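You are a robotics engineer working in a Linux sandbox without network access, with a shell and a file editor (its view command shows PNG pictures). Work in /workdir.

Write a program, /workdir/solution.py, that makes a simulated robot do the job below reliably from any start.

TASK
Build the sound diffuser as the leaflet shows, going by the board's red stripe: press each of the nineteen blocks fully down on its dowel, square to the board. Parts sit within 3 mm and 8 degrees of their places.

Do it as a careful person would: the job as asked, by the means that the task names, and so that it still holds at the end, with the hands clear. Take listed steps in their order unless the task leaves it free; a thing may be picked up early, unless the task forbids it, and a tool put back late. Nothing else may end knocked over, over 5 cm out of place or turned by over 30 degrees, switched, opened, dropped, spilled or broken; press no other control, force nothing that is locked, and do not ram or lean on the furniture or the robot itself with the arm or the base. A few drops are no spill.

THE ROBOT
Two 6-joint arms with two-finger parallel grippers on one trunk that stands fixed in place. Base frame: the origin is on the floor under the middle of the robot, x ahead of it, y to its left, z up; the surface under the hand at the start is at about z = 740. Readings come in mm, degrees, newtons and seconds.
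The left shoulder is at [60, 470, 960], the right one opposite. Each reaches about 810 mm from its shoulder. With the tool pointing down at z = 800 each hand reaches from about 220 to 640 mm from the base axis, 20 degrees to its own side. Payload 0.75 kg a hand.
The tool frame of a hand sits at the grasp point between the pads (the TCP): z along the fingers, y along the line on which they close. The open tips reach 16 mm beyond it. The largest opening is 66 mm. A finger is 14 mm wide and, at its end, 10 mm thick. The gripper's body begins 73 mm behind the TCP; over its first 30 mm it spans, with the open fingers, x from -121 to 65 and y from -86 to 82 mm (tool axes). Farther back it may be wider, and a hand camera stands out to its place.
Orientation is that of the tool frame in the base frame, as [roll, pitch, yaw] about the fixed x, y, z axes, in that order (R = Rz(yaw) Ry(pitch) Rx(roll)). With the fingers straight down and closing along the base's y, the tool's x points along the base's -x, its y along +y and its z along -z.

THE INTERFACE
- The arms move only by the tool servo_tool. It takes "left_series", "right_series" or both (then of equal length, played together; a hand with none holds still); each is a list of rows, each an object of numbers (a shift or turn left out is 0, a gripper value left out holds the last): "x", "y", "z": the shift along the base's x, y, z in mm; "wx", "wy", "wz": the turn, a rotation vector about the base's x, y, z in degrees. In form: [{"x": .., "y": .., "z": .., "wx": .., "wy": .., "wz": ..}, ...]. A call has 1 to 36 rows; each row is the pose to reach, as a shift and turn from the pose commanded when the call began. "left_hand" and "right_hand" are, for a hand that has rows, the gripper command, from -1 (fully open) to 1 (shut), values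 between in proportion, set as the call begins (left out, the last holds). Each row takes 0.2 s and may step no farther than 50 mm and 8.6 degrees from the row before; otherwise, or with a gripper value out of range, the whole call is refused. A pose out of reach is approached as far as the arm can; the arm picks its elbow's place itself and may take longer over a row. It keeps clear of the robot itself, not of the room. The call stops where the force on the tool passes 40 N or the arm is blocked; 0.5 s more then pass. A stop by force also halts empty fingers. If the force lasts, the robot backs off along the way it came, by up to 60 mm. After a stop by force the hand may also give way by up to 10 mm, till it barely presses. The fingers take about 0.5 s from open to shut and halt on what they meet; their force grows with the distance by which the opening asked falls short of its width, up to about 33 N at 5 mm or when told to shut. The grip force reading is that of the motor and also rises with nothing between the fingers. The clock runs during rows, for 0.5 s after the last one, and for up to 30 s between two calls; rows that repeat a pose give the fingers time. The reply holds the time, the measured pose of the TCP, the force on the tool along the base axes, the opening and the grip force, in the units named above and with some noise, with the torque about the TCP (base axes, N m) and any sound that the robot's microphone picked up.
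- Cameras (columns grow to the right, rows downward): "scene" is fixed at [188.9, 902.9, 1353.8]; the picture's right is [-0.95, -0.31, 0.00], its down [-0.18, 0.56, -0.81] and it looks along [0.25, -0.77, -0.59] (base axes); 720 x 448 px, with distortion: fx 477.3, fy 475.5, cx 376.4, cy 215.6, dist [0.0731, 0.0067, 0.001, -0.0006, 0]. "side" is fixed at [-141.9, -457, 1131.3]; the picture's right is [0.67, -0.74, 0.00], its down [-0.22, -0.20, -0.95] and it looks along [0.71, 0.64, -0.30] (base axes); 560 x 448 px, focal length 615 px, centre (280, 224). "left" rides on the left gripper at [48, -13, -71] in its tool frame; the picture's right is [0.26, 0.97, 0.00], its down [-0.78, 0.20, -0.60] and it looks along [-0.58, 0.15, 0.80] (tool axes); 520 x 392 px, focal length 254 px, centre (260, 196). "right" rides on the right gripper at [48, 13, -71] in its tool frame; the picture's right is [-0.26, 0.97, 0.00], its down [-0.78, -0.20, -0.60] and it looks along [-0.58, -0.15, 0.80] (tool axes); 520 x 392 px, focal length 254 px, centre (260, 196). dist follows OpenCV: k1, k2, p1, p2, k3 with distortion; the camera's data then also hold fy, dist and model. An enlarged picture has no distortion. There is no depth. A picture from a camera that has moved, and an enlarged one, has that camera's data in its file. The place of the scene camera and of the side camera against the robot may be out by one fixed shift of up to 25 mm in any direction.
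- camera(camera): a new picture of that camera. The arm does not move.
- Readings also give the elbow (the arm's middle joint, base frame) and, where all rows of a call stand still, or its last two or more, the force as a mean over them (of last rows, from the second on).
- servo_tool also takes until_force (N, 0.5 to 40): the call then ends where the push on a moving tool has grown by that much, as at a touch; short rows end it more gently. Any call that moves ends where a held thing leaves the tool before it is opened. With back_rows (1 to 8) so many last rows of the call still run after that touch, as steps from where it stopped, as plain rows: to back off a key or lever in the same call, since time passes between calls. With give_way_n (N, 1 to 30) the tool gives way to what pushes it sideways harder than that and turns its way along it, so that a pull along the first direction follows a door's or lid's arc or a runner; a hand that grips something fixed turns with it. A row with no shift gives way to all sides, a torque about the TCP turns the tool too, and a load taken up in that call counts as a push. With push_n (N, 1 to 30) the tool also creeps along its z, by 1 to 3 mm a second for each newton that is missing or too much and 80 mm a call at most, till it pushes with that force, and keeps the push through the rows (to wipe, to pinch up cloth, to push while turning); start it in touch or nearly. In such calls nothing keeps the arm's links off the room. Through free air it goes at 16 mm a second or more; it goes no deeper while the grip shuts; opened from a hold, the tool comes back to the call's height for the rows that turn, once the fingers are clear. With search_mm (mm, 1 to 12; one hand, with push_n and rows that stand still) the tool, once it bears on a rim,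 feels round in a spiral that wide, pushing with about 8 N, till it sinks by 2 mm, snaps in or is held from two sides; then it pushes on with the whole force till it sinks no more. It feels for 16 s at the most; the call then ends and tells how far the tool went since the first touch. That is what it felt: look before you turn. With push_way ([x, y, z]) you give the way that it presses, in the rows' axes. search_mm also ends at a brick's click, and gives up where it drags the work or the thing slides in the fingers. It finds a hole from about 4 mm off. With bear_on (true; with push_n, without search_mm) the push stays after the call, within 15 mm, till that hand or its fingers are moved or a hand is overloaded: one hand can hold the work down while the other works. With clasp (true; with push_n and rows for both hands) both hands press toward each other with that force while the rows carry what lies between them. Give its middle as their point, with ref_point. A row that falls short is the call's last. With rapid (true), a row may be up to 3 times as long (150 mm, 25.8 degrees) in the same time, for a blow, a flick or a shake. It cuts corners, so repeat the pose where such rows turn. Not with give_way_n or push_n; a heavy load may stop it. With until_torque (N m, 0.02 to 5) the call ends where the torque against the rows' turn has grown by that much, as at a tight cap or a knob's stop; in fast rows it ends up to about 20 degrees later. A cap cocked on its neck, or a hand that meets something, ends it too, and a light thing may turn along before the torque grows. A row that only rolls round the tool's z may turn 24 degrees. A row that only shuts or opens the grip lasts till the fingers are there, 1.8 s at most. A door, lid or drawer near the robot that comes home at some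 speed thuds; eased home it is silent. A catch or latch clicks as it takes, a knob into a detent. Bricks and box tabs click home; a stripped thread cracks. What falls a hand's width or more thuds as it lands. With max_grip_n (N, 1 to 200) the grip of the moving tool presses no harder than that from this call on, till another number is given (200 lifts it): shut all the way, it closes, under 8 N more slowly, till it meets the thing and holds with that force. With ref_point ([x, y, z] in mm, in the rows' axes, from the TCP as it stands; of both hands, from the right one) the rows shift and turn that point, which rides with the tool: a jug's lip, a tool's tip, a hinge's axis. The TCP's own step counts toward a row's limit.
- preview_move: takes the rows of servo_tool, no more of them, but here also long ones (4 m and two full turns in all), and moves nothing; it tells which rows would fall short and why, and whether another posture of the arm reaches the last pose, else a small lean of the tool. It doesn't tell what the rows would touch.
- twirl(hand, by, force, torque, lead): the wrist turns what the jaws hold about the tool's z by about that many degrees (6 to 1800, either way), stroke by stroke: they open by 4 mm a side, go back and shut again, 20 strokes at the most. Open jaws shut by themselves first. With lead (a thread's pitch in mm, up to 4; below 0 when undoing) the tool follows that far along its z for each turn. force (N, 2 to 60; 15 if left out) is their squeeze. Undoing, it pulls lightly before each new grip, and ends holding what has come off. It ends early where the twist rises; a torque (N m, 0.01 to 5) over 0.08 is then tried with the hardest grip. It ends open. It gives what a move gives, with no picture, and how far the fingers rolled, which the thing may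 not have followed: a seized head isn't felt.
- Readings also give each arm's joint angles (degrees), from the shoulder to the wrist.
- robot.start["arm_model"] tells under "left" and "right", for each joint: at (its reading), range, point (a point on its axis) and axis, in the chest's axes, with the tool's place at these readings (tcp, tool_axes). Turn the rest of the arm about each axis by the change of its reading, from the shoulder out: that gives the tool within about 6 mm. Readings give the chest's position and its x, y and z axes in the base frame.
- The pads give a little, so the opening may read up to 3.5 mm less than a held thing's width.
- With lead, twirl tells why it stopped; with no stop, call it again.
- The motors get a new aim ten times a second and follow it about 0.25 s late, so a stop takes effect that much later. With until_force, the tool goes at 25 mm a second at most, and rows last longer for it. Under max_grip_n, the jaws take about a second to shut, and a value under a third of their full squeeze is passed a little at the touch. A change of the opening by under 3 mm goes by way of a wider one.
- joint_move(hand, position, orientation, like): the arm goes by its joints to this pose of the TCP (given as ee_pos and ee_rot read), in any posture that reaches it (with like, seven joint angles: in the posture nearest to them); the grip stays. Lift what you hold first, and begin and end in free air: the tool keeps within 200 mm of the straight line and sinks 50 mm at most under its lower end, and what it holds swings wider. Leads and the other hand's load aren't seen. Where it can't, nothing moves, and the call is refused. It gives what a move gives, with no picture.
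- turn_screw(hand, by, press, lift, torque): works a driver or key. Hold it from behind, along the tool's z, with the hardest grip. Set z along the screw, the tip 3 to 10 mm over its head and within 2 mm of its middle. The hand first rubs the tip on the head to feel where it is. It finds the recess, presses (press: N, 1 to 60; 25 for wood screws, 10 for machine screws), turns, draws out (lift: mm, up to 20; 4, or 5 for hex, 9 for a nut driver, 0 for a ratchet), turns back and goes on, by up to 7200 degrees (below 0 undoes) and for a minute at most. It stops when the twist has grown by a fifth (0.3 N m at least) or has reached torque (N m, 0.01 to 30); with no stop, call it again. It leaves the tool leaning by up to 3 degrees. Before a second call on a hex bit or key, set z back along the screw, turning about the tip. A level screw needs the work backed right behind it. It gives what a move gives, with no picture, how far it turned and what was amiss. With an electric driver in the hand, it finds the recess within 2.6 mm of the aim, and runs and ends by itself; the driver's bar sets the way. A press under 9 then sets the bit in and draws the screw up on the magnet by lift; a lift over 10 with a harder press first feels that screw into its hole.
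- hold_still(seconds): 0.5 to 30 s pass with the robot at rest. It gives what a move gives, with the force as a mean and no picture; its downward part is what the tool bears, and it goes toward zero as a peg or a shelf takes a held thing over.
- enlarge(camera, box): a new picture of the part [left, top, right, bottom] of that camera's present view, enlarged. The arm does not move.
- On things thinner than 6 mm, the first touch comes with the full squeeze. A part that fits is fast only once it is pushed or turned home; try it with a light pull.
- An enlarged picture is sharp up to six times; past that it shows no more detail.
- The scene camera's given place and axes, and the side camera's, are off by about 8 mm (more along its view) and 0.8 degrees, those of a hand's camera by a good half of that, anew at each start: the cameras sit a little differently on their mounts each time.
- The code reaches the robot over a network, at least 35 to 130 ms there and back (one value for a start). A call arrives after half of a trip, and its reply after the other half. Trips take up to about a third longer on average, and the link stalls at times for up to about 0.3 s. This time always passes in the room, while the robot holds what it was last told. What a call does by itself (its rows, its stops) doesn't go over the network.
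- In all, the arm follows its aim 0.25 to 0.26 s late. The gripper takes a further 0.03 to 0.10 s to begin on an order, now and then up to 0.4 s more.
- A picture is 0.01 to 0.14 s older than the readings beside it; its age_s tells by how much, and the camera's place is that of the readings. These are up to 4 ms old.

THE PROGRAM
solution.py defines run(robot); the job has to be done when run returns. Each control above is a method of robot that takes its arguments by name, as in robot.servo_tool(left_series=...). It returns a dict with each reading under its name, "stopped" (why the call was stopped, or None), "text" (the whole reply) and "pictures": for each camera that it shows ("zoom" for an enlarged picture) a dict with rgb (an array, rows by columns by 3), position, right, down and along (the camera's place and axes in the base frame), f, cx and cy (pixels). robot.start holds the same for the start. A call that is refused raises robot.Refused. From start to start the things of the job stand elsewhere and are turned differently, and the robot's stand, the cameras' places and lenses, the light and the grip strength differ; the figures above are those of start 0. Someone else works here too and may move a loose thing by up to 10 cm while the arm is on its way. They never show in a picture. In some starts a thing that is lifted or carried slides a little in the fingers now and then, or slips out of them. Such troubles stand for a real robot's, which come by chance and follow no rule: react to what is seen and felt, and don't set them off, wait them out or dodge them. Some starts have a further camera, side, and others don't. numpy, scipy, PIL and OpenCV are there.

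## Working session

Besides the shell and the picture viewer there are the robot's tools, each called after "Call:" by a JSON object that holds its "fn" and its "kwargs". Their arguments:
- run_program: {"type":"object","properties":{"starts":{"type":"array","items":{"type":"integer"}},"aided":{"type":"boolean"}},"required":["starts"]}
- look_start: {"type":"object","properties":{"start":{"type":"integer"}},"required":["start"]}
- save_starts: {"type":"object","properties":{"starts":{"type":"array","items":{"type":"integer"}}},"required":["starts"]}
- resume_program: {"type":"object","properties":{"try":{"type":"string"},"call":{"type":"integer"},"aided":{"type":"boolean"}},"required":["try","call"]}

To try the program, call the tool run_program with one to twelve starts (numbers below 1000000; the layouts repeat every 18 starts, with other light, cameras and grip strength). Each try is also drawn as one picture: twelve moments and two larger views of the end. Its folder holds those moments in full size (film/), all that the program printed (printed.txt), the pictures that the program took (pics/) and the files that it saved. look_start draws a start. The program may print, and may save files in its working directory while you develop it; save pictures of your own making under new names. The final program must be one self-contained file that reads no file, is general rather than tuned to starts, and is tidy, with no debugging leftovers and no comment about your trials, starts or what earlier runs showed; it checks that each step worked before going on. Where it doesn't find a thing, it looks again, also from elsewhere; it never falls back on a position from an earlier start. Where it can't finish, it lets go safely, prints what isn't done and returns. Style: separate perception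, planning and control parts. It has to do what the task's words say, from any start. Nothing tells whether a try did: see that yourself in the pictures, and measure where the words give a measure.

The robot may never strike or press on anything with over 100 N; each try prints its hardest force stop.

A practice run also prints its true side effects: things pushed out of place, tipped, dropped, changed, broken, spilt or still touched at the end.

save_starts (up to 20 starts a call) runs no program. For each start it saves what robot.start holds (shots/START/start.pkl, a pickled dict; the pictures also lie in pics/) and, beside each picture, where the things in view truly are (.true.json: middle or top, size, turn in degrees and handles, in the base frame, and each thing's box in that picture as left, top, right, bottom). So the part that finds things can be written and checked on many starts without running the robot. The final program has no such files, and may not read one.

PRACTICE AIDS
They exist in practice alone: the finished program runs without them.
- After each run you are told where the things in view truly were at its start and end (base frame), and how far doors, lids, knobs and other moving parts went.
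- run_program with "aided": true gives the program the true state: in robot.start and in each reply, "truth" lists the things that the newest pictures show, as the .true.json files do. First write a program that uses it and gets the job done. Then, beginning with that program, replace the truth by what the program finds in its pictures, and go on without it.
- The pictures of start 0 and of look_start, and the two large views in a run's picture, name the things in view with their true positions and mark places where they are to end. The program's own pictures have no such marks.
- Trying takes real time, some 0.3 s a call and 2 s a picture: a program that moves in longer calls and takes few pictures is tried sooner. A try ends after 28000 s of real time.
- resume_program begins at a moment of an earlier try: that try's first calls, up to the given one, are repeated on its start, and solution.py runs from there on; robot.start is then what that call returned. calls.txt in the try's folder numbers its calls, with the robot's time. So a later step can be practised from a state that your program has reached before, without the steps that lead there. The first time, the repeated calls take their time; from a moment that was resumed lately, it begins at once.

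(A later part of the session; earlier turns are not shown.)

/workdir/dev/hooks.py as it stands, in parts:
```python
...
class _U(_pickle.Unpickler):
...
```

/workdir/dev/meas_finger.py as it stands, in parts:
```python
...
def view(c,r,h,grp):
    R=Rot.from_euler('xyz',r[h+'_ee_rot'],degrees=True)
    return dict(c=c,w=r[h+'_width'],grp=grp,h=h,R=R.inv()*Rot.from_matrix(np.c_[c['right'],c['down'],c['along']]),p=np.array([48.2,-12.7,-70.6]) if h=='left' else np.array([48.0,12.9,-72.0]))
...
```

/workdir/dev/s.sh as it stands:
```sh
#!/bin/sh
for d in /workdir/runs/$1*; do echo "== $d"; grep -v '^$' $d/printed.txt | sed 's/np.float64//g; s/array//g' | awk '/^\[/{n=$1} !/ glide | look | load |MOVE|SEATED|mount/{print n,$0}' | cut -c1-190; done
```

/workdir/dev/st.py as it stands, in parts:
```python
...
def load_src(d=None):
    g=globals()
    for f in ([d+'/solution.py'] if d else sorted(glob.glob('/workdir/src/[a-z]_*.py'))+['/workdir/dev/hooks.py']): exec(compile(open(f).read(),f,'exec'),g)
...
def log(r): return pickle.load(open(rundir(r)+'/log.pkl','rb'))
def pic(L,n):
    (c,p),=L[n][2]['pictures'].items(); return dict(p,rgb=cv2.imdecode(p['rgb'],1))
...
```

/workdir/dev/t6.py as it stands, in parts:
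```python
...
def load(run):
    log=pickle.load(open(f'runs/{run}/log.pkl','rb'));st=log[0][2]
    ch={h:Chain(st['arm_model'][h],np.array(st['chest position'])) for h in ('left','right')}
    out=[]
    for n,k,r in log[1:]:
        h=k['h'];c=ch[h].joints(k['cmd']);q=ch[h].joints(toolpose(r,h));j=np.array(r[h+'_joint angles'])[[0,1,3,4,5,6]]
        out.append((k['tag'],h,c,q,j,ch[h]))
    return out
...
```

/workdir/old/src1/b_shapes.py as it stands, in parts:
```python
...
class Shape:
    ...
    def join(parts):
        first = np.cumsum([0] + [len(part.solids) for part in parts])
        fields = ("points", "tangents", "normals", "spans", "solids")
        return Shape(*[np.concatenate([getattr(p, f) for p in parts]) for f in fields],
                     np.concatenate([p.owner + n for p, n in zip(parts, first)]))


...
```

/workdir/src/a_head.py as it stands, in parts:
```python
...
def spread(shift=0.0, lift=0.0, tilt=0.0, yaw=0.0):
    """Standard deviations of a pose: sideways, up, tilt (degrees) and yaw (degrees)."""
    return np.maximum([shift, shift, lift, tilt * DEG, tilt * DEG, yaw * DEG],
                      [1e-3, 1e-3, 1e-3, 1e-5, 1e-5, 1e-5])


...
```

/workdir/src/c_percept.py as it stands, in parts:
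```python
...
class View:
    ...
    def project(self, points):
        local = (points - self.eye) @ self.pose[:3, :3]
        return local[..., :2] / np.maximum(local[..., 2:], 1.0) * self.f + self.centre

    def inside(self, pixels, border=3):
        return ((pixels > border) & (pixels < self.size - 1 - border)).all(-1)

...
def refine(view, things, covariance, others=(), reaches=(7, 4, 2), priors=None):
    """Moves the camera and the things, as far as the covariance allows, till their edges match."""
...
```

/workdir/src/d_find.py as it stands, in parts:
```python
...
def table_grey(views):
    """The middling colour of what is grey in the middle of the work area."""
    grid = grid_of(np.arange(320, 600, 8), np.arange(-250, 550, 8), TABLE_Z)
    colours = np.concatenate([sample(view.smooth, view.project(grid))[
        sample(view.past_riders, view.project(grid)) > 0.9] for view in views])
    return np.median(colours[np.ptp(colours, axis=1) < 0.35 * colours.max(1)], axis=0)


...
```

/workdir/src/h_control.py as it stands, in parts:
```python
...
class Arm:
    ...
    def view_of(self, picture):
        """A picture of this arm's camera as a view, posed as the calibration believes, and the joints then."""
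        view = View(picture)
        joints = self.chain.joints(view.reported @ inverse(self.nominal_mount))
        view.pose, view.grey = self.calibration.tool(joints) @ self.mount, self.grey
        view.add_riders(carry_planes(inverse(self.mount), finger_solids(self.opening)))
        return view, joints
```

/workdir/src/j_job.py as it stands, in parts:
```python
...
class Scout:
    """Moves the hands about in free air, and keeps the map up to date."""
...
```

Call:
{"fn": "run_program", "kwargs": {"starts": [102,103,105,106,108,109,111,112,114,116,117,118], "aided": true}}

```text
start 102: the program ran to its end; ended at 101 s after 27 calls; force stops 0; side effects: none; picture: runs/015_start102/film.png
truly, at the start (base frame, mm): diffuser board middle [421.0, 221.0, 755.0], turned -91.0 degrees; short diffuser block middle [459.0, 379.0, 752.0], turned -62.0 degrees; short diffuser block middle [318.0, -48.0, 752.0], turned -104.0 degrees; short diffuser block middle [338.0, 376.0, 752.0], turned -114.0 degrees; short diffuser block middle [384.0, -141.0, 752.0], turned -167.0 degrees; short diffuser block middle [325.0, 36.0, 752.0], turned -166.0 degrees; medium diffuser block middle [346.0, 527.0, 765.0], turned 82.0 degrees; medium diffuser block middle [473.0, 470.0, 765.0], turned 75.0 degrees; medium diffuser block middle [461.0, -166.0, 765.0], turned 110.0 degrees; medium diffuser block middle [358.0, 437.0, 765.0], turned -80.0 degrees; medium diffuser block middle [392.0, 74.0, 765.0], turned -121.0 degrees; long diffuser block middle [457.0, -68.0, 777.0], turned 164.0 degrees; long diffuser block middle [614.0, 106.0, 777.0], turned 143.0 degrees; long diffuser block middle [442.0, 541.0, 777.0], turned -115.0 degrees; long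 diffuser block middle [390.0, -46.0, 777.0], turned -126.0 degrees; long diffuser block middle [638.0, 466.0, 777.0], turned 93.0 degrees
truly, at the end (base frame, mm): diffuser board middle [421.0, 221.0, 755.0], turned -91.0 degrees; short diffuser block middle [459.0, 379.0, 752.0], turned -62.0 degrees; short diffuser block middle [318.0, -48.0, 752.0], turned -104.0 degrees; short diffuser block middle [338.0, 376.0, 752.0], turned -114.0 degrees; short diffuser block middle [384.0, -141.0, 752.0], turned -167.0 degrees; short diffuser block middle [325.0, 36.0, 752.0], turned -166.0 degrees; medium diffuser block middle [346.0, 527.0, 765.0], turned 82.0 degrees; medium diffuser block middle [473.0, 470.0, 765.0], turned 75.0 degrees; medium diffuser block middle [461.0, -166.0, 765.0], turned 110.0 degrees; medium diffuser block middle [358.0, 437.0, 765.0], turned -80.0 degrees; medium diffuser block middle [392.0, 74.0, 765.0], turned -121.0 degrees; long diffuser block middle [457.0, -68.0, 777.0], turned 164.0 degrees; long diffuser block middle [614.0, 106.0, 777.0], turned 143.0 degrees; long diffuser block middle [442.0, 541.0, 777.0], turned -115.0 degrees; long diffuser block middle [390.0, -46.0, 777.0], turned -126.0 degrees; long diffuser block middle [638.0, 466.0, 777.0], turned 93.0 degrees

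start 103: the program ran to its end; ended at 162 s after 57 calls; force stops 0; side effects: none; picture: runs/015_start103/film.png
truly, at the start (base frame, mm): diffuser board middle [427.0, 214.0, 755.0], turned -90.0 degrees; short diffuser block middle [389.0, 366.0, 752.0], turned -17.0 degrees; short diffuser block middle [329.0, 6.0, 752.0], turned -83.0 degrees; short diffuser block middle [312.0, 383.0, 752.0], turned 166.0 degrees; short diffuser block middle [308.0, -51.0, 752.0], turned 99.0 degrees; short diffuser block middle [273.0, 190.0, 752.0], turned 2.0 degrees; medium diffuser block middle [298.0, 515.0, 765.0], turned -155.0 degrees; medium diffuser block middle [388.0, 445.0, 765.0], turned -97.0 degrees; medium diffuser block middle [383.0, -151.0, 765.0], turned 22.0 degrees; medium diffuser block middle [301.0, 445.0, 765.0], turned 160.0 degrees; medium diffuser block middle [285.0, 123.0, 765.0], turned -68.0 degrees; long diffuser block middle [446.0, -140.0, 777.0], turned -120.0 degrees; long diffuser block middle [518.0, 37.0, 777.0], turned -169.0 degrees; long diffuser block middle [465.0, 575.0, 777.0], turned -167.0 degrees; long diffuser block middle [448.0, 71.0, 777.0], turned -85.0 degrees; long diffuser block middle [499.0, 452.0, 777.0], turned -111.0 degrees
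truly, at the end (base frame, mm): diffuser board middle [427.0, 214.0, 755.0], turned -90.0 degrees; short diffuser block middle [389.0, 366.0, 752.0], turned -17.0 degrees; short diffuser block middle [329.0, 6.0, 752.0], turned -83.0 degrees; short diffuser block middle [312.0, 383.0, 752.0], turned 166.0 degrees; short diffuser block middle [308.0, -51.0, 752.0], turned 99.0 degrees; short diffuser block middle [273.0, 190.0, 752.0], turned 2.0 degrees; medium diffuser block middle [298.0, 515.0, 765.0], turned -155.0 degrees; medium diffuser block middle [388.0, 445.0, 765.0], turned -97.0 degrees; medium diffuser block middle [383.0, -151.0, 765.0], turned 22.0 degrees; medium diffuser block middle [301.0, 445.0, 765.0], turned 160.0 degrees; medium diffuser block middle [285.0, 123.0, 765.0], turned -68.0 degrees; long diffuser block middle [446.0, -140.0, 777.0], turned -120.0 degrees; long diffuser block middle [518.0, 37.0, 777.0], turned -169.0 degrees; long diffuser block middle [465.0, 575.0, 777.0], turned -167.0 degrees; long diffuser block middle [448.0, 71.0, 777.0], turned -85.0 degrees; long diffuser block middle [499.0, 452.0, 777.0], turned -111.0 degrees

start 105: the program ran to its end; ended at 100 s after 27 calls; force stops 0; side effects: none; picture: runs/015_start105/film.png
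truly, at the start (base frame, mm): diffuser board middle [405.0, 74.0, 755.0], turned -93.0 degrees; short diffuser block middle [414.0, 235.0, 752.0], turned -148.0 degrees; short diffuser block middle [305.0, -152.0, 752.0], turned -173.0 degrees; short diffuser block middle [287.0, 235.0, 752.0], turned 103.0 degrees; short diffuser block middle [390.0, -325.0, 752.0], turned -9.0 degrees; short diffuser block middle [296.0, -93.0, 752.0], turned 47.0 degrees; medium diffuser block middle [353.0, 407.0, 765.0], turned -150.0 degrees; medium diffuser block middle [328.0, 293.0, 765.0], turned -74.0 degrees; medium diffuser block middle [379.0, -243.0, 765.0], turned 130.0 degrees; medium diffuser block middle [349.0, 217.0, 765.0], turned -95.0 degrees; medium diffuser block middle [394.0, -73.0, 765.0], turned 80.0 degrees; long diffuser block middle [427.0, -141.0, 777.0], turned 170.0 degrees; long diffuser block middle [515.0, -71.0, 777.0], turned -179.0 degrees; long diffuser block middle [412.0, 386.0, 777.0], turned -105.0 degrees; long diffuser block middle [371.0, -158.0, 777.0], turned -94.0 degrees; long diffuser block middle [444.0, 310.0, 777.0], turned 149.0 degrees
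truly, at the end (base frame, mm): diffuser board middle [405.0, 74.0, 755.0], turned -93.0 degrees; short diffuser block middle [414.0, 235.0, 752.0], turned -148.0 degrees; short diffuser block middle [305.0, -152.0, 752.0], turned -173.0 degrees; short diffuser block middle [287.0, 235.0, 752.0], turned 103.0 degrees; short diffuser block middle [390.0, -325.0, 752.0], turned -9.0 degrees; short diffuser block middle [296.0, -93.0, 752.0], turned 47.0 degrees; medium diffuser block middle [353.0, 407.0, 765.0], turned -150.0 degrees; medium diffuser block middle [328.0, 293.0, 765.0], turned -74.0 degrees; medium diffuser block middle [379.0, -243.0, 765.0], turned 130.0 degrees; medium diffuser block middle [349.0, 217.0, 765.0], turned -95.0 degrees; medium diffuser block middle [394.0, -73.0, 765.0], turned 80.0 degrees; long diffuser block middle [427.0, -141.0, 777.0], turned 170.0 degrees; long diffuser block middle [515.0, -71.0, 777.0], turned -179.0 degrees; long diffuser block middle [412.0, 386.0, 777.0], turned -105.0 degrees; long diffuser block middle [371.0, -158.0, 777.0], turned -94.0 degrees; long diffuser block middle [444.0, 310.0, 777.0], turned 149.0 degrees

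start 106: the program ran to its end; ended at 93 s after 27 calls; force stops 0; side effects: none; picture: runs/015_start106/film.png
truly, at the start (base frame, mm): diffuser board middle [528.0, 156.0, 755.0], turned -94.0 degrees; short diffuser block middle [501.0, 308.0, 752.0], turned -84.0 degrees; short diffuser block middle [391.0, -58.0, 752.0], turned 176.0 degrees; short diffuser block middle [368.0, 183.0, 752.0], turned 177.0 degrees; short diffuser block middle [484.0, -36.0, 752.0], turned -107.0 degrees; short diffuser block middle [370.0, 66.0, 752.0], turned -25.0 degrees; medium diffuser block middle [391.0, 526.0, 765.0], turned 128.0 degrees; medium diffuser block middle [479.0, 403.0, 765.0], turned -75.0 degrees; medium diffuser block middle [500.0, -126.0, 765.0], turned -121.0 degrees; medium diffuser block middle [418.0, 401.0, 765.0], turned 135.0 degrees; medium diffuser block middle [411.0, 0.0, 765.0], turned -70.0 degrees; long diffuser block middle [592.0, -150.0, 777.0], turned -22.0 degrees; long diffuser block middle [546.0, 15.0, 777.0], turned -92.0 degrees; long diffuser block middle [513.0, 483.0, 777.0], turned 143.0 degrees; long diffuser block middle [542.0, -44.0, 777.0], turned -108.0 degrees; long diffuser block middle [540.0, 367.0, 777.0], turned -121.0 degrees
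truly, at the end (base frame, mm): diffuser board middle [528.0, 156.0, 755.0], turned -94.0 degrees; short diffuser block middle [501.0, 308.0, 752.0], turned -84.0 degrees; short diffuser block middle [391.0, -58.0, 752.0], turned 176.0 degrees; short diffuser block middle [368.0, 183.0, 752.0], turned 177.0 degrees; short diffuser block middle [484.0, -36.0, 752.0], turned -107.0 degrees; short diffuser block middle [370.0, 66.0, 752.0], turned -25.0 degrees; medium diffuser block middle [391.0, 526.0, 765.0], turned 128.0 degrees; medium diffuser block middle [479.0, 403.0, 765.0], turned -75.0 degrees; medium diffuser block middle [500.0, -126.0, 765.0], turned -121.0 degrees; medium diffuser block middle [418.0, 401.0, 765.0], turned 135.0 degrees; medium diffuser block middle [411.0, 0.0, 765.0], turned -70.0 degrees; long diffuser block middle [592.0, -150.0, 777.0], turned -22.0 degrees; long diffuser block middle [546.0, 15.0, 777.0], turned -92.0 degrees; long diffuser block middle [513.0, 483.0, 777.0], turned 143.0 degrees; long diffuser block middle [542.0, -44.0, 777.0], turned -108.0 degrees; long diffuser block middle [540.0, 367.0, 777.0], turned -121.0 degrees

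start 108: the program ran to its end; ended at 100 s after 27 calls; force stops 0; side effects: none; picture: runs/015_start108/film.png
truly, at the start (base frame, mm): diffuser board middle [442.0, 228.0, 755.0], turned -93.0 degrees; short diffuser block middle [422.0, 369.0, 752.0], turned -99.0 degrees; short diffuser block middle [323.0, 63.0, 752.0], turned -135.0 degrees; short diffuser block middle [361.0, 381.0, 752.0], turned -91.0 degrees; short diffuser block middle [383.0, -144.0, 752.0], turned -81.0 degrees; short diffuser block middle [395.0, 1.0, 752.0], turned -37.0 degrees; medium diffuser block middle [427.0, 571.0, 765.0], turned 107.0 degrees; medium diffuser block middle [417.0, 467.0, 765.0], turned 119.0 degrees; medium diffuser block middle [508.0, -196.0, 765.0], turned -124.0 degrees; medium diffuser block middle [328.0, 447.0, 765.0], turned -87.0 degrees; medium diffuser block middle [403.0, 64.0, 765.0], turned -117.0 degrees; long diffuser block middle [414.0, -69.0, 777.0], turned 15.0 degrees; long diffuser block middle [481.0, 16.0, 777.0], turned 171.0 degrees; long diffuser block middle [545.0, 536.0, 777.0], turned -62.0 degrees; long diffuser block middle [490.0, -57.0, 777.0], turned -75.0 degrees; long diffuser block middle [487.0, 450.0, 777.0], turned -89.0 degrees
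truly, at the end (base frame, mm): diffuser board middle [442.0, 228.0, 755.0], turned -93.0 degrees; short diffuser block middle [422.0, 369.0, 752.0], turned -99.0 degrees; short diffuser block middle [323.0, 63.0, 752.0], turned -135.0 degrees; short diffuser block middle [361.0, 381.0, 752.0], turned -91.0 degrees; short diffuser block middle [383.0, -144.0, 752.0], turned -81.0 degrees; short diffuser block middle [395.0, 1.0, 752.0], turned -37.0 degrees; medium diffuser block middle [427.0, 571.0, 765.0], turned 107.0 degrees; medium diffuser block middle [417.0, 467.0, 765.0], turned 119.0 degrees; medium diffuser block middle [508.0, -196.0, 765.0], turned -124.0 degrees; medium diffuser block middle [328.0, 447.0, 765.0], turned -87.0 degrees; medium diffuser block middle [403.0, 64.0, 765.0], turned -117.0 degrees; long diffuser block middle [414.0, -69.0, 777.0], turned 15.0 degrees; long diffuser block middle [481.0, 16.0, 777.0], turned 171.0 degrees; long diffuser block middle [545.0, 536.0, 777.0], turned -62.0 degrees; long diffuser block middle [490.0, -57.0, 777.0], turned -75.0 degrees; long diffuser block middle [487.0, 450.0, 777.0], turned -89.0 degrees

start 109: the program ran to its end; ended at 109 s after 27 calls; force stops 0; side effects: none; picture: runs/015_start109/film.png
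truly, at the start (base frame, mm): diffuser board middle [406.0, 220.0, 755.0], turned -90.0 degrees; short diffuser block middle [362.0, 379.0, 752.0], turned -76.0 degrees; short diffuser block middle [307.0, 9.0, 752.0], turned 156.0 degrees; short diffuser block middle [291.0, 362.0, 752.0], turned -97.0 degrees; short diffuser block middle [335.0, -72.0, 752.0], turned -88.0 degrees; short diffuser block middle [349.0, 81.0, 752.0], turned -81.0 degrees; medium diffuser block middle [346.0, 542.0, 765.0], turned 158.0 degrees; medium diffuser block middle [410.0, 479.0, 765.0], turned -91.0 degrees; medium diffuser block middle [306.0, -128.0, 765.0], turned -73.0 degrees; medium diffuser block middle [322.0, 445.0, 765.0], turned 15.0 degrees; medium diffuser block middle [491.0, 44.0, 765.0], turned -172.0 degrees; long diffuser block middle [391.0, -118.0, 777.0], turned -8.0 degrees; long diffuser block middle [590.0, 129.0, 777.0], turned 6.0 degrees; long diffuser block middle [478.0, 529.0, 777.0], turned 42.0 degrees; long diffuser block middle [430.0, -31.0, 777.0], turned -69.0 degrees; long diffuser block middle [536.0, 442.0, 777.0], turned -108.0 degrees
truly, at the end (base frame, mm): diffuser board middle [406.0, 220.0, 755.0], turned -90.0 degrees; short diffuser block middle [362.0, 379.0, 752.0], turned -76.0 degrees; short diffuser block middle [307.0, 9.0, 752.0], turned 156.0 degrees; short diffuser block middle [291.0, 362.0, 752.0], turned -97.0 degrees; short diffuser block middle [335.0, -72.0, 752.0], turned -88.0 degrees; short diffuser block middle [349.0, 81.0, 752.0], turned -81.0 degrees; medium diffuser block middle [346.0, 542.0, 765.0], turned 158.0 degrees; medium diffuser block middle [410.0, 479.0, 765.0], turned -91.0 degrees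; medium diffuser block middle [306.0, -128.0, 765.0], turned -73.0 degrees; medium diffuser block middle [322.0, 445.0, 765.0], turned 15.0 degrees; medium diffuser block middle [491.0, 44.0, 765.0], turned -172.0 degrees; long diffuser block middle [391.0, -118.0, 777.0], turned -8.0 degrees; long diffuser block middle [590.0, 129.0, 777.0], turned 6.0 degrees; long diffuser block middle [478.0, 529.0, 777.0], turned 42.0 degrees; long diffuser block middle [430.0, -31.0, 777.0], turned -69.0 degrees; long diffuser block middle [536.0, 442.0, 777.0], turned -108.0 degrees

start 111: the program ran to its end; ended at 125 s after 33 calls; force stops 0; side effects: none; picture: runs/015_start111/film.png
truly, at the start (base frame, mm): diffuser board middle [371.0, 133.0, 755.0], turned -88.0 degrees; short diffuser block middle [392.0, 275.0, 752.0], turned -88.0 degrees; short diffuser block middle [314.0, -108.0, 752.0], turned -89.0 degrees; short diffuser block middle [309.0, 272.0, 752.0], turned -173.0 degrees; short diffuser block middle [296.0, -215.0, 752.0], turned -2.0 degrees; short diffuser block middle [289.0, -43.0, 752.0], turned 162.0 degrees; medium diffuser block middle [307.0, 394.0, 765.0], turned -21.0 degrees; medium diffuser block middle [385.0, 355.0, 765.0], turned -85.0 degrees; medium diffuser block middle [387.0, -211.0, 765.0], turned -83.0 degrees; medium diffuser block middle [325.0, 337.0, 765.0], turned -83.0 degrees; medium diffuser block middle [378.0, -39.0, 765.0], turned -92.0 degrees; long diffuser block middle [492.0, -143.0, 777.0], turned 47.0 degrees; long diffuser block middle [433.0, -11.0, 777.0], turned -87.0 degrees; long diffuser block middle [380.0, 423.0, 777.0], turned 27.0 degrees; long diffuser block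 middle [386.0, -110.0, 777.0], turned -94.0 degrees; long diffuser block middle [444.0, 341.0, 777.0], turned -58.0 degrees
truly, at the end (base frame, mm): diffuser board middle [371.0, 133.0, 755.0], turned -88.0 degrees; short diffuser block middle [392.0, 275.0, 752.0], turned -88.0 degrees; short diffuser block middle [314.0, -108.0, 752.0], turned -89.0 degrees; short diffuser block middle [309.0, 272.0, 752.0], turned -173.0 degrees; short diffuser block middle [296.0, -215.0, 752.0], turned -2.0 degrees; short diffuser block middle [289.0, -43.0, 752.0], turned 162.0 degrees; medium diffuser block middle [307.0, 394.0, 765.0], turned -21.0 degrees; medium diffuser block middle [385.0, 355.0, 765.0], turned -85.0 degrees; medium diffuser block middle [387.0, -211.0, 765.0], turned -83.0 degrees; medium diffuser block middle [325.0, 337.0, 765.0], turned -83.0 degrees; medium diffuser block middle [378.0, -39.0, 765.0], turned -92.0 degrees; long diffuser block middle [492.0, -143.0, 777.0], turned 47.0 degrees; long diffuser block middle [433.0, -11.0, 777.0], turned -87.0 degrees; long diffuser block middle [380.0, 423.0, 777.0], turned 27.0 degrees; long diffuser block middle [386.0, -110.0, 777.0], turned -94.0 degrees; long diffuser block middle [444.0, 341.0, 777.0], turned -58.0 degrees

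start 112: the program ran to its end; ended at 102 s after 27 calls; force stops 0; side effects: none; picture: runs/015_start112/film.png
truly, at the start (base frame, mm): diffuser board middle [456.0, 170.0, 755.0], turned -90.0 degrees; short diffuser block middle [373.0, 323.0, 752.0], turned -83.0 degrees; short diffuser block middle [316.0, -61.0, 752.0], turned -114.0 degrees; short diffuser block middle [314.0, 321.0, 752.0], turned -149.0 degrees; short diffuser block middle [366.0, -153.0, 752.0], turned -17.0 degrees; short diffuser block middle [365.0, 36.0, 752.0], turned -90.0 degrees; medium diffuser block middle [365.0, 488.0, 765.0], turned -97.0 degrees; medium diffuser block middle [397.0, 388.0, 765.0], turned -152.0 degrees; medium diffuser block middle [459.0, -227.0, 765.0], turned -123.0 degrees; medium diffuser block middle [337.0, 382.0, 765.0], turned -77.0 degrees; medium diffuser block middle [465.0, 22.0, 765.0], turned 11.0 degrees; long diffuser block middle [662.0, -73.0, 777.0], turned 24.0 degrees; long diffuser block middle [575.0, -16.0, 777.0], turned -79.0 degrees; long diffuser block middle [441.0, 456.0, 777.0], turned -142.0 degrees; long diffuser block middle [400.0, -72.0, 777.0], turned -71.0 degrees; long diffuser block middle [562.0, 406.0, 777.0], turned 130.0 degrees
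truly, at the end (base frame, mm): diffuser board middle [456.0, 170.0, 755.0], turned -90.0 degrees; short diffuser block middle [373.0, 323.0, 752.0], turned -83.0 degrees; short diffuser block middle [316.0, -61.0, 752.0], turned -114.0 degrees; short diffuser block middle [314.0, 321.0, 752.0], turned -149.0 degrees; short diffuser block middle [366.0, -153.0, 752.0], turned -17.0 degrees; short diffuser block middle [365.0, 36.0, 752.0], turned -90.0 degrees; medium diffuser block middle [365.0, 488.0, 765.0], turned -97.0 degrees; medium diffuser block middle [397.0, 388.0, 765.0], turned -152.0 degrees; medium diffuser block middle [459.0, -227.0, 765.0], turned -123.0 degrees; medium diffuser block middle [337.0, 382.0, 765.0], turned -77.0 degrees; medium diffuser block middle [465.0, 22.0, 765.0], turned 11.0 degrees; long diffuser block middle [662.0, -73.0, 777.0], turned 24.0 degrees; long diffuser block middle [575.0, -16.0, 777.0], turned -79.0 degrees; long diffuser block middle [441.0, 456.0, 777.0], turned -142.0 degrees; long diffuser block middle [400.0, -72.0, 777.0], turned -71.0 degrees; long diffuser block middle [562.0, 406.0, 777.0], turned 130.0 degrees

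start 114: the program ran to its end; ended at 101 s after 27 calls; force stops 0; side effects: none; picture: runs/015_start114/film.png
truly, at the start (base frame, mm): diffuser board middle [378.0, 221.0, 755.0], turned -93.0 degrees; short diffuser block middle [364.0, 385.0, 752.0], turned -96.0 degrees; short diffuser block middle [299.0, -32.0, 752.0], turned -174.0 degrees; short diffuser block middle [286.0, 367.0, 752.0], turned -92.0 degrees; short diffuser block middle [368.0, -180.0, 752.0], turned -42.0 degrees; short diffuser block middle [300.0, 58.0, 752.0], turned 101.0 degrees; medium diffuser block middle [318.0, 572.0, 765.0], turned 71.0 degrees; medium diffuser block middle [389.0, 470.0, 765.0], turned 93.0 degrees; medium diffuser block middle [478.0, -181.0, 765.0], turned -64.0 degrees; medium diffuser block middle [296.0, 443.0, 765.0], turned -84.0 degrees; medium diffuser block middle [367.0, 27.0, 765.0], turned -119.0 degrees; long diffuser block middle [473.0, -105.0, 777.0], turned -61.0 degrees; long diffuser block middle [516.0, 73.0, 777.0], turned -103.0 degrees; long diffuser block middle [376.0, 525.0, 777.0], turned -90.0 degrees; long diffuser block middle [375.0, -50.0, 777.0], turned 74.0 degrees; long diffuser block middle [505.0, 457.0, 777.0], turned 62.0 degrees
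truly, at the end (base frame, mm): diffuser board middle [378.0, 221.0, 755.0], turned -93.0 degrees; short diffuser block middle [364.0, 385.0, 752.0], turned -96.0 degrees; short diffuser block middle [299.0, -32.0, 752.0], turned -174.0 degrees; short diffuser block middle [286.0, 367.0, 752.0], turned -92.0 degrees; short diffuser block middle [368.0, -180.0, 752.0], turned -42.0 degrees; short diffuser block middle [300.0, 58.0, 752.0], turned 101.0 degrees; medium diffuser block middle [318.0, 572.0, 765.0], turned 71.0 degrees; medium diffuser block middle [389.0, 470.0, 765.0], turned 93.0 degrees; medium diffuser block middle [478.0, -181.0, 765.0], turned -64.0 degrees; medium diffuser block middle [296.0, 443.0, 765.0], turned -84.0 degrees; medium diffuser block middle [367.0, 27.0, 765.0], turned -119.0 degrees; long diffuser block middle [473.0, -105.0, 777.0], turned -61.0 degrees; long diffuser block middle [516.0, 73.0, 777.0], turned -103.0 degrees; long diffuser block middle [376.0, 525.0, 777.0], turned -90.0 degrees; long diffuser block middle [375.0, -50.0, 777.0], turned 74.0 degrees; long diffuser block middle [505.0, 457.0, 777.0], turned 62.0 degrees

start 116: the program ran to its end; ended at 93 s after 27 calls; force stops 0; side effects: none; picture: runs/015_start116/film.png
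truly, at the start (base frame, mm): diffuser board middle [503.0, 131.0, 755.0], turned -86.0 degrees; short diffuser block middle [446.0, 303.0, 752.0], turned -76.0 degrees; short diffuser block middle [355.0, -61.0, 752.0], turned -93.0 degrees; short diffuser block middle [345.0, 248.0, 752.0], turned -88.0 degrees; short diffuser block middle [363.0, -173.0, 752.0], turned -89.0 degrees; short diffuser block middle [339.0, 7.0, 752.0], turned 40.0 degrees; medium diffuser block middle [322.0, 447.0, 765.0], turned 21.0 degrees; medium diffuser block middle [407.0, 360.0, 765.0], turned -74.0 degrees; medium diffuser block middle [438.0, -183.0, 765.0], turned 70.0 degrees; medium diffuser block middle [339.0, 332.0, 765.0], turned -87.0 degrees; medium diffuser block middle [425.0, -39.0, 765.0], turned 132.0 degrees; long diffuser block middle [573.0, -174.0, 777.0], turned -4.0 degrees; long diffuser block middle [534.0, -51.0, 777.0], turned -171.0 degrees; long diffuser block middle [415.0, 429.0, 777.0], turned 65.0 degrees; long diffuser block middle [423.0, -101.0, 777.0], turned -78.0 degrees; long diffuser block middle [596.0, 387.0, 777.0], turned 158.0 degrees
truly, at the end (base frame, mm): diffuser board middle [503.0, 131.0, 755.0], turned -86.0 degrees; short diffuser block middle [446.0, 303.0, 752.0], turned -76.0 degrees; short diffuser block middle [355.0, -61.0, 752.0], turned -93.0 degrees; short diffuser block middle [345.0, 248.0, 752.0], turned -88.0 degrees; short diffuser block middle [363.0, -173.0, 752.0], turned -89.0 degrees; short diffuser block middle [339.0, 7.0, 752.0], turned 40.0 degrees; medium diffuser block middle [322.0, 447.0, 765.0], turned 21.0 degrees; medium diffuser block middle [407.0, 360.0, 765.0], turned -74.0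 degrees; medium diffuser block middle [438.0, -183.0, 765.0], turned 70.0 degrees; medium diffuser block middle [339.0, 332.0, 765.0], turned -87.0 degrees; medium diffuser block middle [425.0, -39.0, 765.0], turned 132.0 degrees; long diffuser block middle [573.0, -174.0, 777.0], turned -4.0 degrees; long diffuser block middle [534.0, -51.0, 777.0], turned -171.0 degrees; long diffuser block middle [415.0, 429.0, 777.0], turned 65.0 degrees; long diffuser block middle [423.0, -101.0, 777.0], turned -78.0 degrees; long diffuser block middle [596.0, 387.0, 777.0], turned 158.0 degrees

start 117: the program ran to its end; ended at 143 s after 34 calls; force stops 0; side effects: none; picture: runs/015_start117/film.png
truly, at the start (base frame, mm): diffuser board middle [446.0, 329.0, 755.0], turned -89.0 degrees; short diffuser block middle [382.0, 484.0, 752.0], turned -141.0 degrees; short diffuser block middle [375.0, 91.0, 752.0], turned -87.0 degrees; short diffuser block middle [320.0, 494.0, 752.0], turned -104.0 degrees; short diffuser block middle [361.0, -50.0, 752.0], turned 178.0 degrees; short diffuser block middle [393.0, 183.0, 752.0], turned -99.0 degrees; medium diffuser block middle [404.0, 662.0, 765.0], turned -64.0 degrees; medium diffuser block middle [424.0, 553.0, 765.0], turned -130.0 degrees; medium diffuser block middle [491.0, -76.0, 765.0], turned -124.0 degrees; medium diffuser block middle [446.0, 469.0, 765.0], turned -81.0 degrees; medium diffuser block middle [456.0, 162.0, 765.0], turned 25.0 degrees; long diffuser block middle [531.0, 144.0, 777.0], turned -146.0 degrees; long diffuser block middle [631.0, 243.0, 777.0], turned 140.0 degrees; long diffuser block middle [513.0, 633.0, 777.0], turned -76.0 degrees; long diffuser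 block middle [489.0, 56.0, 777.0], turned -50.0 degrees; long diffuser block middle [505.0, 560.0, 777.0], turned -81.0 degrees
truly, at the end (base frame, mm): diffuser board middle [446.0, 329.0, 755.0], turned -89.0 degrees; short diffuser block middle [382.0, 484.0, 752.0], turned -141.0 degrees; short diffuser block middle [375.0, 91.0, 752.0], turned -87.0 degrees; short diffuser block middle [320.0, 494.0, 752.0], turned -104.0 degrees; short diffuser block middle [361.0, -50.0, 752.0], turned 178.0 degrees; short diffuser block middle [393.0, 183.0, 752.0], turned -99.0 degrees; medium diffuser block middle [404.0, 662.0, 765.0], turned -64.0 degrees; medium diffuser block middle [424.0, 553.0, 765.0], turned -130.0 degrees; medium diffuser block middle [491.0, -76.0, 765.0], turned -124.0 degrees; medium diffuser block middle [446.0, 469.0, 765.0], turned -81.0 degrees; medium diffuser block middle [456.0, 162.0, 765.0], turned 25.0 degrees; long diffuser block middle [531.0, 144.0, 777.0], turned -146.0 degrees; long diffuser block middle [631.0, 243.0, 777.0], turned 140.0 degrees; long diffuser block middle [513.0, 633.0, 777.0], turned -76.0 degrees; long diffuser block middle [489.0, 56.0, 777.0], turned -50.0 degrees; long diffuser block middle [505.0, 560.0, 777.0], turned -81.0 degrees

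start 118: the program ran to its end; ended at 189 s after 50 calls; force stops 0; side effects: none; picture: runs/015_start118/film.png
truly, at the start (base frame, mm): diffuser board middle [399.0, 287.0, 755.0], turned -91.0 degrees; short diffuser block middle [386.0, 443.0, 752.0], turned 114.0 degrees; short diffuser block middle [301.0, 32.0, 752.0], turned -82.0 degrees; short diffuser block middle [301.0, 427.0, 752.0], turned -91.0 degrees; short diffuser block middle [294.0, -88.0, 752.0], turned -137.0 degrees; short diffuser block middle [292.0, 143.0, 752.0], turned -65.0 degrees; medium diffuser block middle [364.0, 617.0, 765.0], turned 143.0 degrees; medium diffuser block middle [311.0, 539.0, 765.0], turned 115.0 degrees; medium diffuser block middle [375.0, -64.0, 765.0], turned -102.0 degrees; medium diffuser block middle [327.0, 480.0, 765.0], turned -94.0 degrees; medium diffuser block middle [362.0, 132.0, 765.0], turned -93.0 degrees; long diffuser block middle [457.0, -67.0, 777.0], turned -101.0 degrees; long diffuser block middle [506.0, 125.0, 777.0], turned 126.0 degrees; long diffuser block middle [442.0, 564.0, 777.0], turned 14.0 degrees; long diffuser block middle [368.0, 32.0, 777.0], turned -84.0 degrees; long diffuser block middle [445.0, 494.0, 777.0], turned -92.0 degrees
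truly, at the end (base frame, mm): diffuser board middle [399.0, 287.0, 755.0], turned -91.0 degrees; short diffuser block middle [386.0, 443.0, 752.0], turned 114.0 degrees; short diffuser block middle [301.0, 32.0, 752.0], turned -82.0 degrees; short diffuser block middle [301.0, 427.0, 752.0], turned -91.0 degrees; short diffuser block middle [294.0, -88.0, 752.0], turned -137.0 degrees; short diffuser block middle [292.0, 143.0, 752.0], turned -65.0 degrees; medium diffuser block middle [364.0, 617.0, 765.0], turned 143.0 degrees; medium diffuser block middle [311.0, 539.0, 765.0], turned 115.0 degrees; medium diffuser block middle [375.0, -64.0, 765.0], turned -102.0 degrees; medium diffuser block middle [327.0, 480.0, 765.0], turned -94.0 degrees; medium diffuser block middle [362.0, 132.0, 765.0], turned -93.0 degrees; long diffuser block middle [457.0, -67.0, 777.0], turned -101.0 degrees; long diffuser block middle [506.0, 125.0, 777.0], turned 126.0 degrees; long diffuser block middle [442.0, 564.0, 777.0], turned 14.0 degrees; long diffuser block middle [368.0, 32.0, 777.0], turned -84.0 degrees; long diffuser block middle [445.0, 494.0, 777.0], turned -92.0 degrees
```

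```bash
cd /workdir && for d in runs/015*; do echo $d $(grep mount $d/printed.txt | awk '{print $NF}') $(grep ' look ' $d/printed.txt | sed 's/.*\] [0-9]* \([0-9.]*\) \[\(.*\)\].*/\2/; s/, //g' | tr '\n' ' ') $(grep -c 'look . 0' $d/printed.txt); done
cat > dev/mkset.py <<'E'
# dataset of placed views: (picture, pose, riders, grey, things)
exec(open('/workdir/dev/st.py').read());load_src()
out=[]
for d in sorted(glob.glob('runs/015*')+glob.glob('runs/013*')):
    r=d[5:];fs=sorted(glob.glob(d+'/state*.pkl'));sc=_U(open(fs[1] if len(fs)>1 else fs[0],'rb')).load();W=sc.world;L=log(r)
    last=int((fs[1] if len(fs)>1 else fs[0])[-8:-4])
    for n in range(1,last+1):
        if L[n][0]!='camera': continue
        arm=sc.arms[L[n][1]['camera']=='right'];arm.opening=66;view,j=arm.view_of(pic(L,n))
        things=[t for t in W.things if view.inside(view.project(t.corners)).any()]
        if not things: continue
        refine(view,things,np.diag(np.concatenate([spread(1,1,.3,.3)]+[spread()]*len(things))**2))
        out.append((r,n,list(L[n][2]['pictures'].values())[0],view.pose,view.riders,view.grey,W.board.pose,W.leaflet.pose,[(b.colour,b.pose) for b in W.loose]))
pickle.dump(out,open('dev/set.pkl','wb'));print(len(out))
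E
python3 dev/mkset.py
```

```text
runs/015_start102 1.0 1.0 2222 2121 1011 0011 0001 0000 0000 0000 0000 0000 0000 0
runs/015_start103 1.0 1.0 1.0 1.0 1.0 5554 5554 5554 5554 5554 5554 5554 5554 5554 5554 5554 5554 5554 5554 5554 5554 5554 5554 5554 5554 5554 5554 5554 5554 5554 5554 5554 5554 5554 5554 5554 5554 5554 5554 5554 5554 5554 5554 5554 5554 5554 5554 5554 5554 5554 5554 5554 5554 5554 5554 5554 5554 5554 5554 5554 5554 5554 5554 5554 5554 5554 5554 5554 5554 5554 5554 5554 5554 5554 5554 5554 5554 5554 5554 5554 5554 5554 5554 5554 5554 5554 5554 5554 5554 5554 5554 5554 5554 5554 87
runs/015_start105 0.995 1.0 4142 4132 4001 1001 1001 1000 1000 1000 0000 0000 0000 0
runs/015_start106 0.99 1.0 1242 1122 0001 0001 0001 0000 0000 0000 0000 0000 0000 0
runs/015_start108 1.0 1.0 2253 1221 0101 0101 0001 0000 0000 0000 0000 0000 0000 0
runs/015_start109 0.995 1.0 0243 0131 0111 0011 0001 0000 0000 0000 0000 0000 0000 0
runs/015_start111 0.985 1.0 5132 5131 5001 3001 3001 3000 3000 3000 3000 2000 2000 2000 2000 0000 0
runs/015_start112 1.0 1.0 3242 3222 3011 0001 0001 0000 0000 0000 0000 0000 0000 0
runs/015_start114 1.0 1.0 4134 4111 2001 1001 1000 1000 1000 0000 0000 0000 0000 0
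runs/015_start116 1.0 0.98 3142 3122 2001 1001 0001 0000 0000 0000 0000 0000 0000 0
runs/015_start117 1.0 1.0 0233 0112 0011 0011 0001 0000 0000 0000 0000 0000 0000 0000 0000 0000 0
runs/015_start118 1.0 1.0 1033 1021 1011 0011 0000 0000 0000 0000 0000 0000 0000 0000 0000 0000 0000 0000 0000 0000 0000 0000 0000 0Traceback (most recent call last):
  File "/workdir/dev/mkset.py", line 5, in <module>
    r=d[5:];fs=sorted(glob.glob(d+'/state*.pkl'));sc=_U(open(fs[1] if len(fs)>1 else fs[0],'rb')).load();W=sc.world;L=log(r)
                                                                                     ~~^^^
IndexError: list index out of range
```

```bash
cd /workdir && dev/s.sh 015 | grep -v END | grep -B1 -v ==; python3 - <<'E'
exec(open('/workdir/dev/st.py').read());load_src()
L=log('015_start103');ps=[pic(L,n) for n in range(1,18) if L[n][0]=='camera']
sc=Scout(type('R',(),dict(start=L[0][2])));arm=sc.arms[0]
arm.grey=table_grey([arm.view_of(p)[0] for p in ps]);print(arm.grey)
ims=[]
for p in ps[:3]:
    v=arm.view_of(p)[0];c=v.colours
    ims.append(np.hstack([p['rgb'][...,::-1],np.dstack([c['table'],c['brown'],c['red']])*255,np.dstack([c['blue']+c['white'],c['yellow']+c['white'],c['yellow']+c['white']+c['black']*.5])*255]).clip(0,255).astype(np.uint8))
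cv2.imwrite('v/t.png',np.vstack(ims))
E
```

```text
== /workdir/runs/015_start103
[56 Not done: the right camera could not be set on the board
--
== /workdir/runs/015_start118
[49 Not done: the leaflet could not be read
[104.37 106.47 101.91]
```

View /workdir/v/t.png

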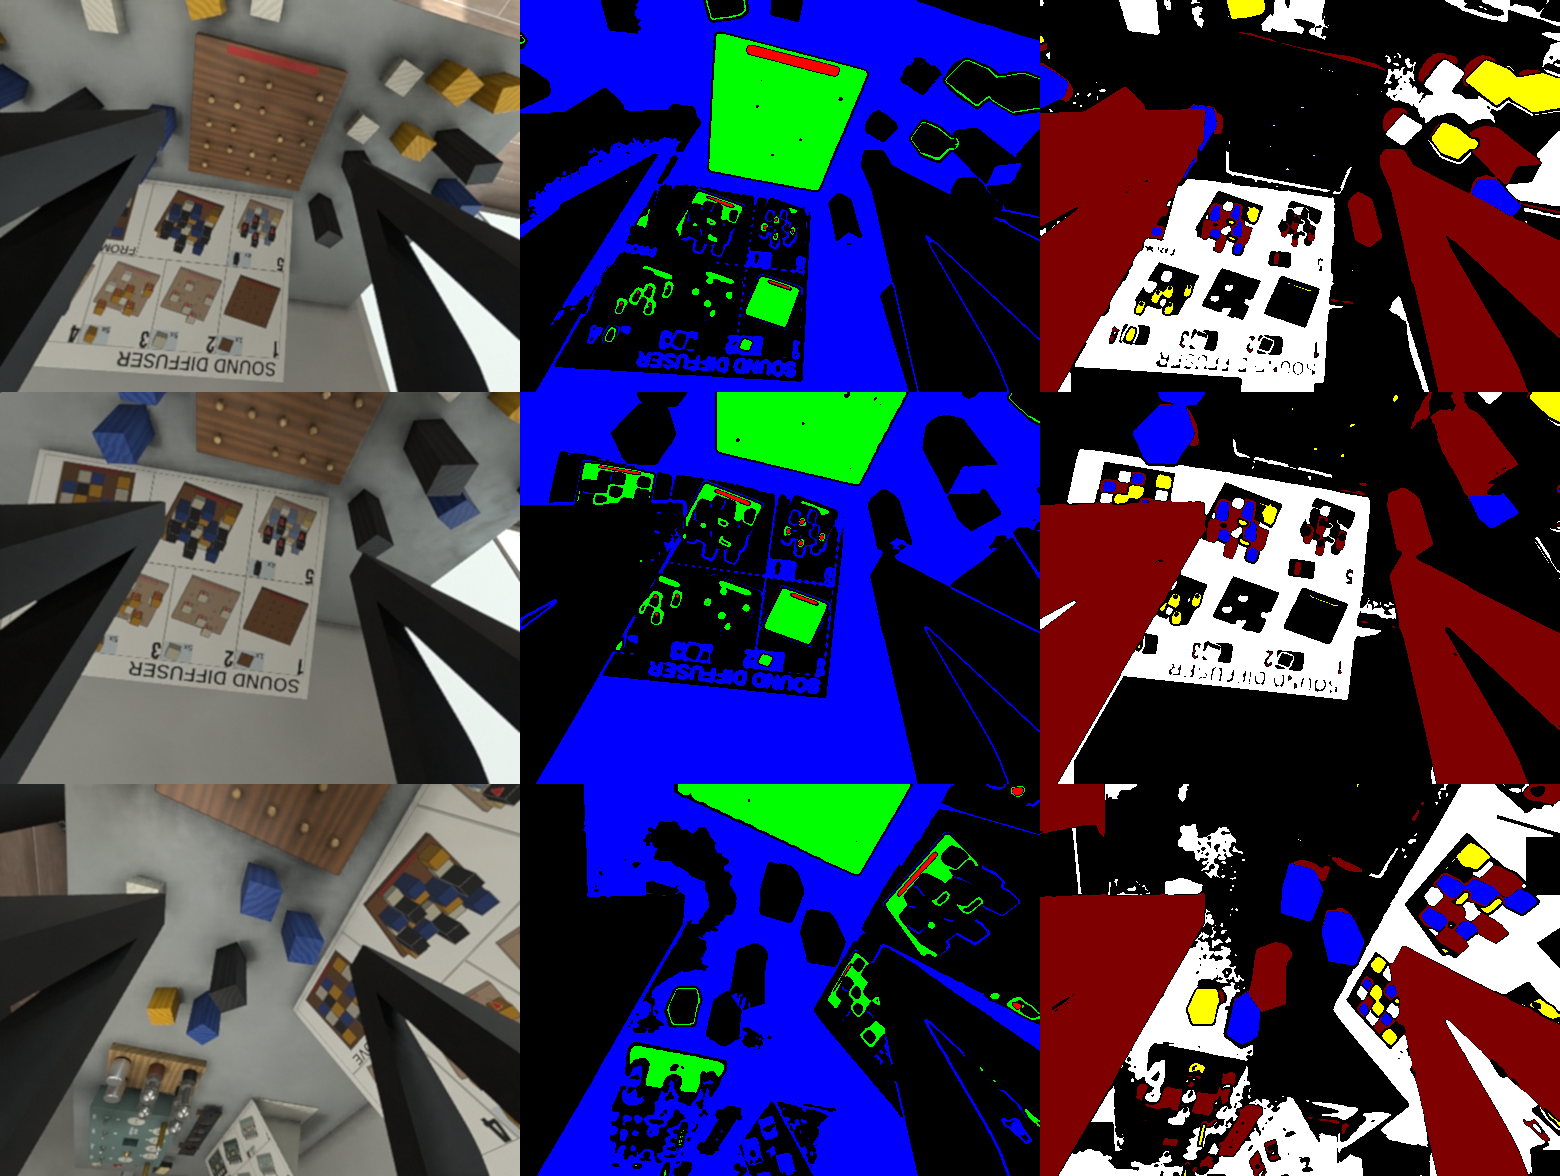

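```bash
cd /workdir && cat > dev/blur.py <<'E'
import pickle,glob,cv2,numpy as np
def blur(rgb):
    g=rgb[...,:3].astype(np.float32).mean(2)
    def mag(s):
        a=cv2.GaussianBlur(g,(0,0),s);return np.hypot(cv2.Scharr(a,cv2.CV_32F,1,0),cv2.Scharr(a,cv2.CV_32F,0,1))/32
    a,b=mag(.7),mag(1.6)
    top=(b>np.percentile(b,95))&(a>=0.9*cv2.dilate(a,np.ones((3,3))))
    r=np.median(a[top]/b[top])
    return np.sqrt((1.6**2-.7**2)/(r*r-1))
def noise(rgb):
    g=rgb[...,1].astype(np.float32);d=cv2.filter2D(g,-1,np.array([[1,-2,1],[-2,4,-2],[1,-2,1]])/6);m=cv2.blur(g,(5,5))
    k=(m>70)&(m<150);return np.mean(np.sort(np.abs(d[k]))[:int(k.sum()*.8)])/.56
if __name__=='__main__':
  o=[]
  for d in sorted(glob.glob('shots/*'),key=lambda s:int(s[6:])):
    S=pickle.load(open(d+'/start.pkl','rb'))
    o.append(d[6:]+':'+' '.join('%.2f/%.1f/%d'%(blur(p['rgb']),noise(p['rgb']),np.percentile(p['rgb'],75)) for p in (S['pictures'][c] for c in ('left','right'))))
  print(' | '.join(o))
E
python3 dev/blur.py; grep -v 'look . 0' runs/015_start103/printed.txt | grep . | cut -c1-150; grep . runs/015_start118/printed.txt | cut -c1-120 | tail -14
```

```text
0:1.06/0.9/123 0.96/0.8/103 | 1:1.02/0.8/102 0.86/1.0/125 | 2:0.93/1.3/158 0.88/1.0/147 | 3:0.88/1.3/118 0.89/0.9/119 | 4:0.93/0.9/103 0.98/0.7/106 | 5:0.98/0.9/132 1.02/0.8/127 | 6:0.84/1.3/147 0.94/0.8/126 | 7:1.06/0.9/136 0.94/0.8/113 | 8:0.98/0.9/115 1.02/0.8/107 | 9:0.99/1.0/137 1.00/0.8/107 | 10:0.92/1.0/146 0.86/1.1/142 | 11:0.88/1.3/135 0.99/0.8/137 | 12:1.27/0.7/123 0.94/0.9/121 | 13:1.31/0.7/121 0.87/0.8/102 | 14:0.95/0.9/101 1.24/0.7/100 | 15:1.01/0.9/128 0.97/0.7/106 | 16:1.07/0.8/103 1.18/0.7/110 | 17:0.83/1.5/136 1.00/0.8/123 | 100:1.20/0.8/115 0.96/0.8/122 | 101:1.08/0.8/103 1.07/0.7/118 | 102:0.96/1.0/123 0.83/1.1/130 |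 103:1.22/0.7/108 1.24/0.7/123 | 104:0.92/1.2/121 1.09/0.8/126 | 105:0.93/1.0/130 0.94/0.8/130 | 106:1.00/0.9/111 1.23/0.8/114 | 107:1.11/0.9/125 1.08/0.7/117 | 108:0.94/1.1/125 1.08/0.7/101 | 109:0.86/1.2/115 1.07/0.7/110 | 110:0.94/0.9/96 0.97/0.8/115 | 111:1.20/0.8/118 1.02/0.8/125 | 112:1.00/0.9/109 0.97/0.7/91 | 113:0.85/1.3/128 0.98/0.8/136 | 114:1.20/0.8/141 0.99/0.8/116 | 115:0.97/1.1/145 0.93/0.9/137 | 116:0.95/1.0/139 1.22/0.8/155 | 117:0.90/1.1/114 0.89/0.8/117 | 118:1.06/0.8/122 0.93/0.8/129 | 119:0.90/1.1/119 0.97/0.8/117
[17 39s] mount [-9.52  1.2   8.69  0.71 -1.07 -0.03] 1.0
[31 80s] mount [-9.49  1.26  8.69  0.74 -1.09 -0.01] 1.0
[31 80s]  look l 1 [-9.16  9.3  -2.86  4.54  4.12 -0.69] 247 0.73 [5, 5, 5, 4]  4.6s
[31 80s]  look l 1 [ 5.32  7.67 -2.39  1.74 -2.05 -5.14] 89 0.87 [5, 5, 5, 4]  1.7s
[40 112s] mount [-5.42 -0.73 -3.3  -0.48 -0.66 -0.03] 1.0
[48 131s] mount [-5.37 -0.72 -3.28 -0.48 -0.7  -0.03] 1.0
[56 151s] mount [-5.38 -0.73 -3.27 -0.48 -0.69 -0.03] 1.0
Not done: the right camera could not be set on the board
[57 162s] END seated 0 worst [0. 0. 0.] real 266s cpu 39s
[26 78s]  look r 1 [ 2.57  0.85  0.56  0.26 -0.35  0.04] 161 0.89 [0, 0, 0, 0]  2.6s
[26 78s]  look r 1 [ 0.43  0.02  0.95 -0.17  0.07 -0.22] 356 0.88 [0, 0, 0, 0]  1.1s
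[29 101s]  look l 1 [ 0.85 -1.18  0.85 -0.02 -0.13  0.17] 42 0.90 [0, 0, 0, 0]  0.9s
[31 108s]  look l 1 [-0.37  0.22  0.04  0.02  0.05 -0.09] 0 0.00 [0, 0, 0, 0]  5.0s
[33 117s]  look l 1 [ 0.78 -0.98 -1.78  0.02  0.07 -0.07] 195 0.89 [0, 0, 0, 0]  1.7s
[35 126s]  look l 1 [-0.84  0.84  0.96  0.03  0.01 -0.04] 0 0.00 [0, 0, 0, 0]  1.6s
[37 134s]  look l 1 [ 0.35 -0.19  0.13 -0.1  -0.13 -0.09] 40 0.77 [0, 0, 0, 0]  1.3s
[39 142s]  look l 1 [ 0.03  0.   -0.01  0.04  0.05  0.01] 0 0.00 [0, 0, 0, 0]  2.0s
[41 150s]  look l 1 [ 0.38  0.42 -0.5   0.07 -0.04  0.05] 27 0.89 [0, 0, 0, 0]  0.6s
[45 167s]  look r 1 [ 1.67  0.03 -0.5   0.32  0.06 -0.24] 242 0.90 [0, 0, 0, 0]  1.1s
[47 172s]  look r 1 [ 0.03 -0.15  0.02  0.06  0.07  0.07] 399 0.90 [0, 0, 0, 0]  1.3s
[49 179s]  look r 1 [-1.1   0.45 -0.32  0.01 -0.08 -0.01] 52 1.00 [0, 0, 0, 0]  2.2s
Not done: the leaflet could not be read
[50 189s] END seated 0 worst [0. 0. 0.] real 288s cpu 58s
```

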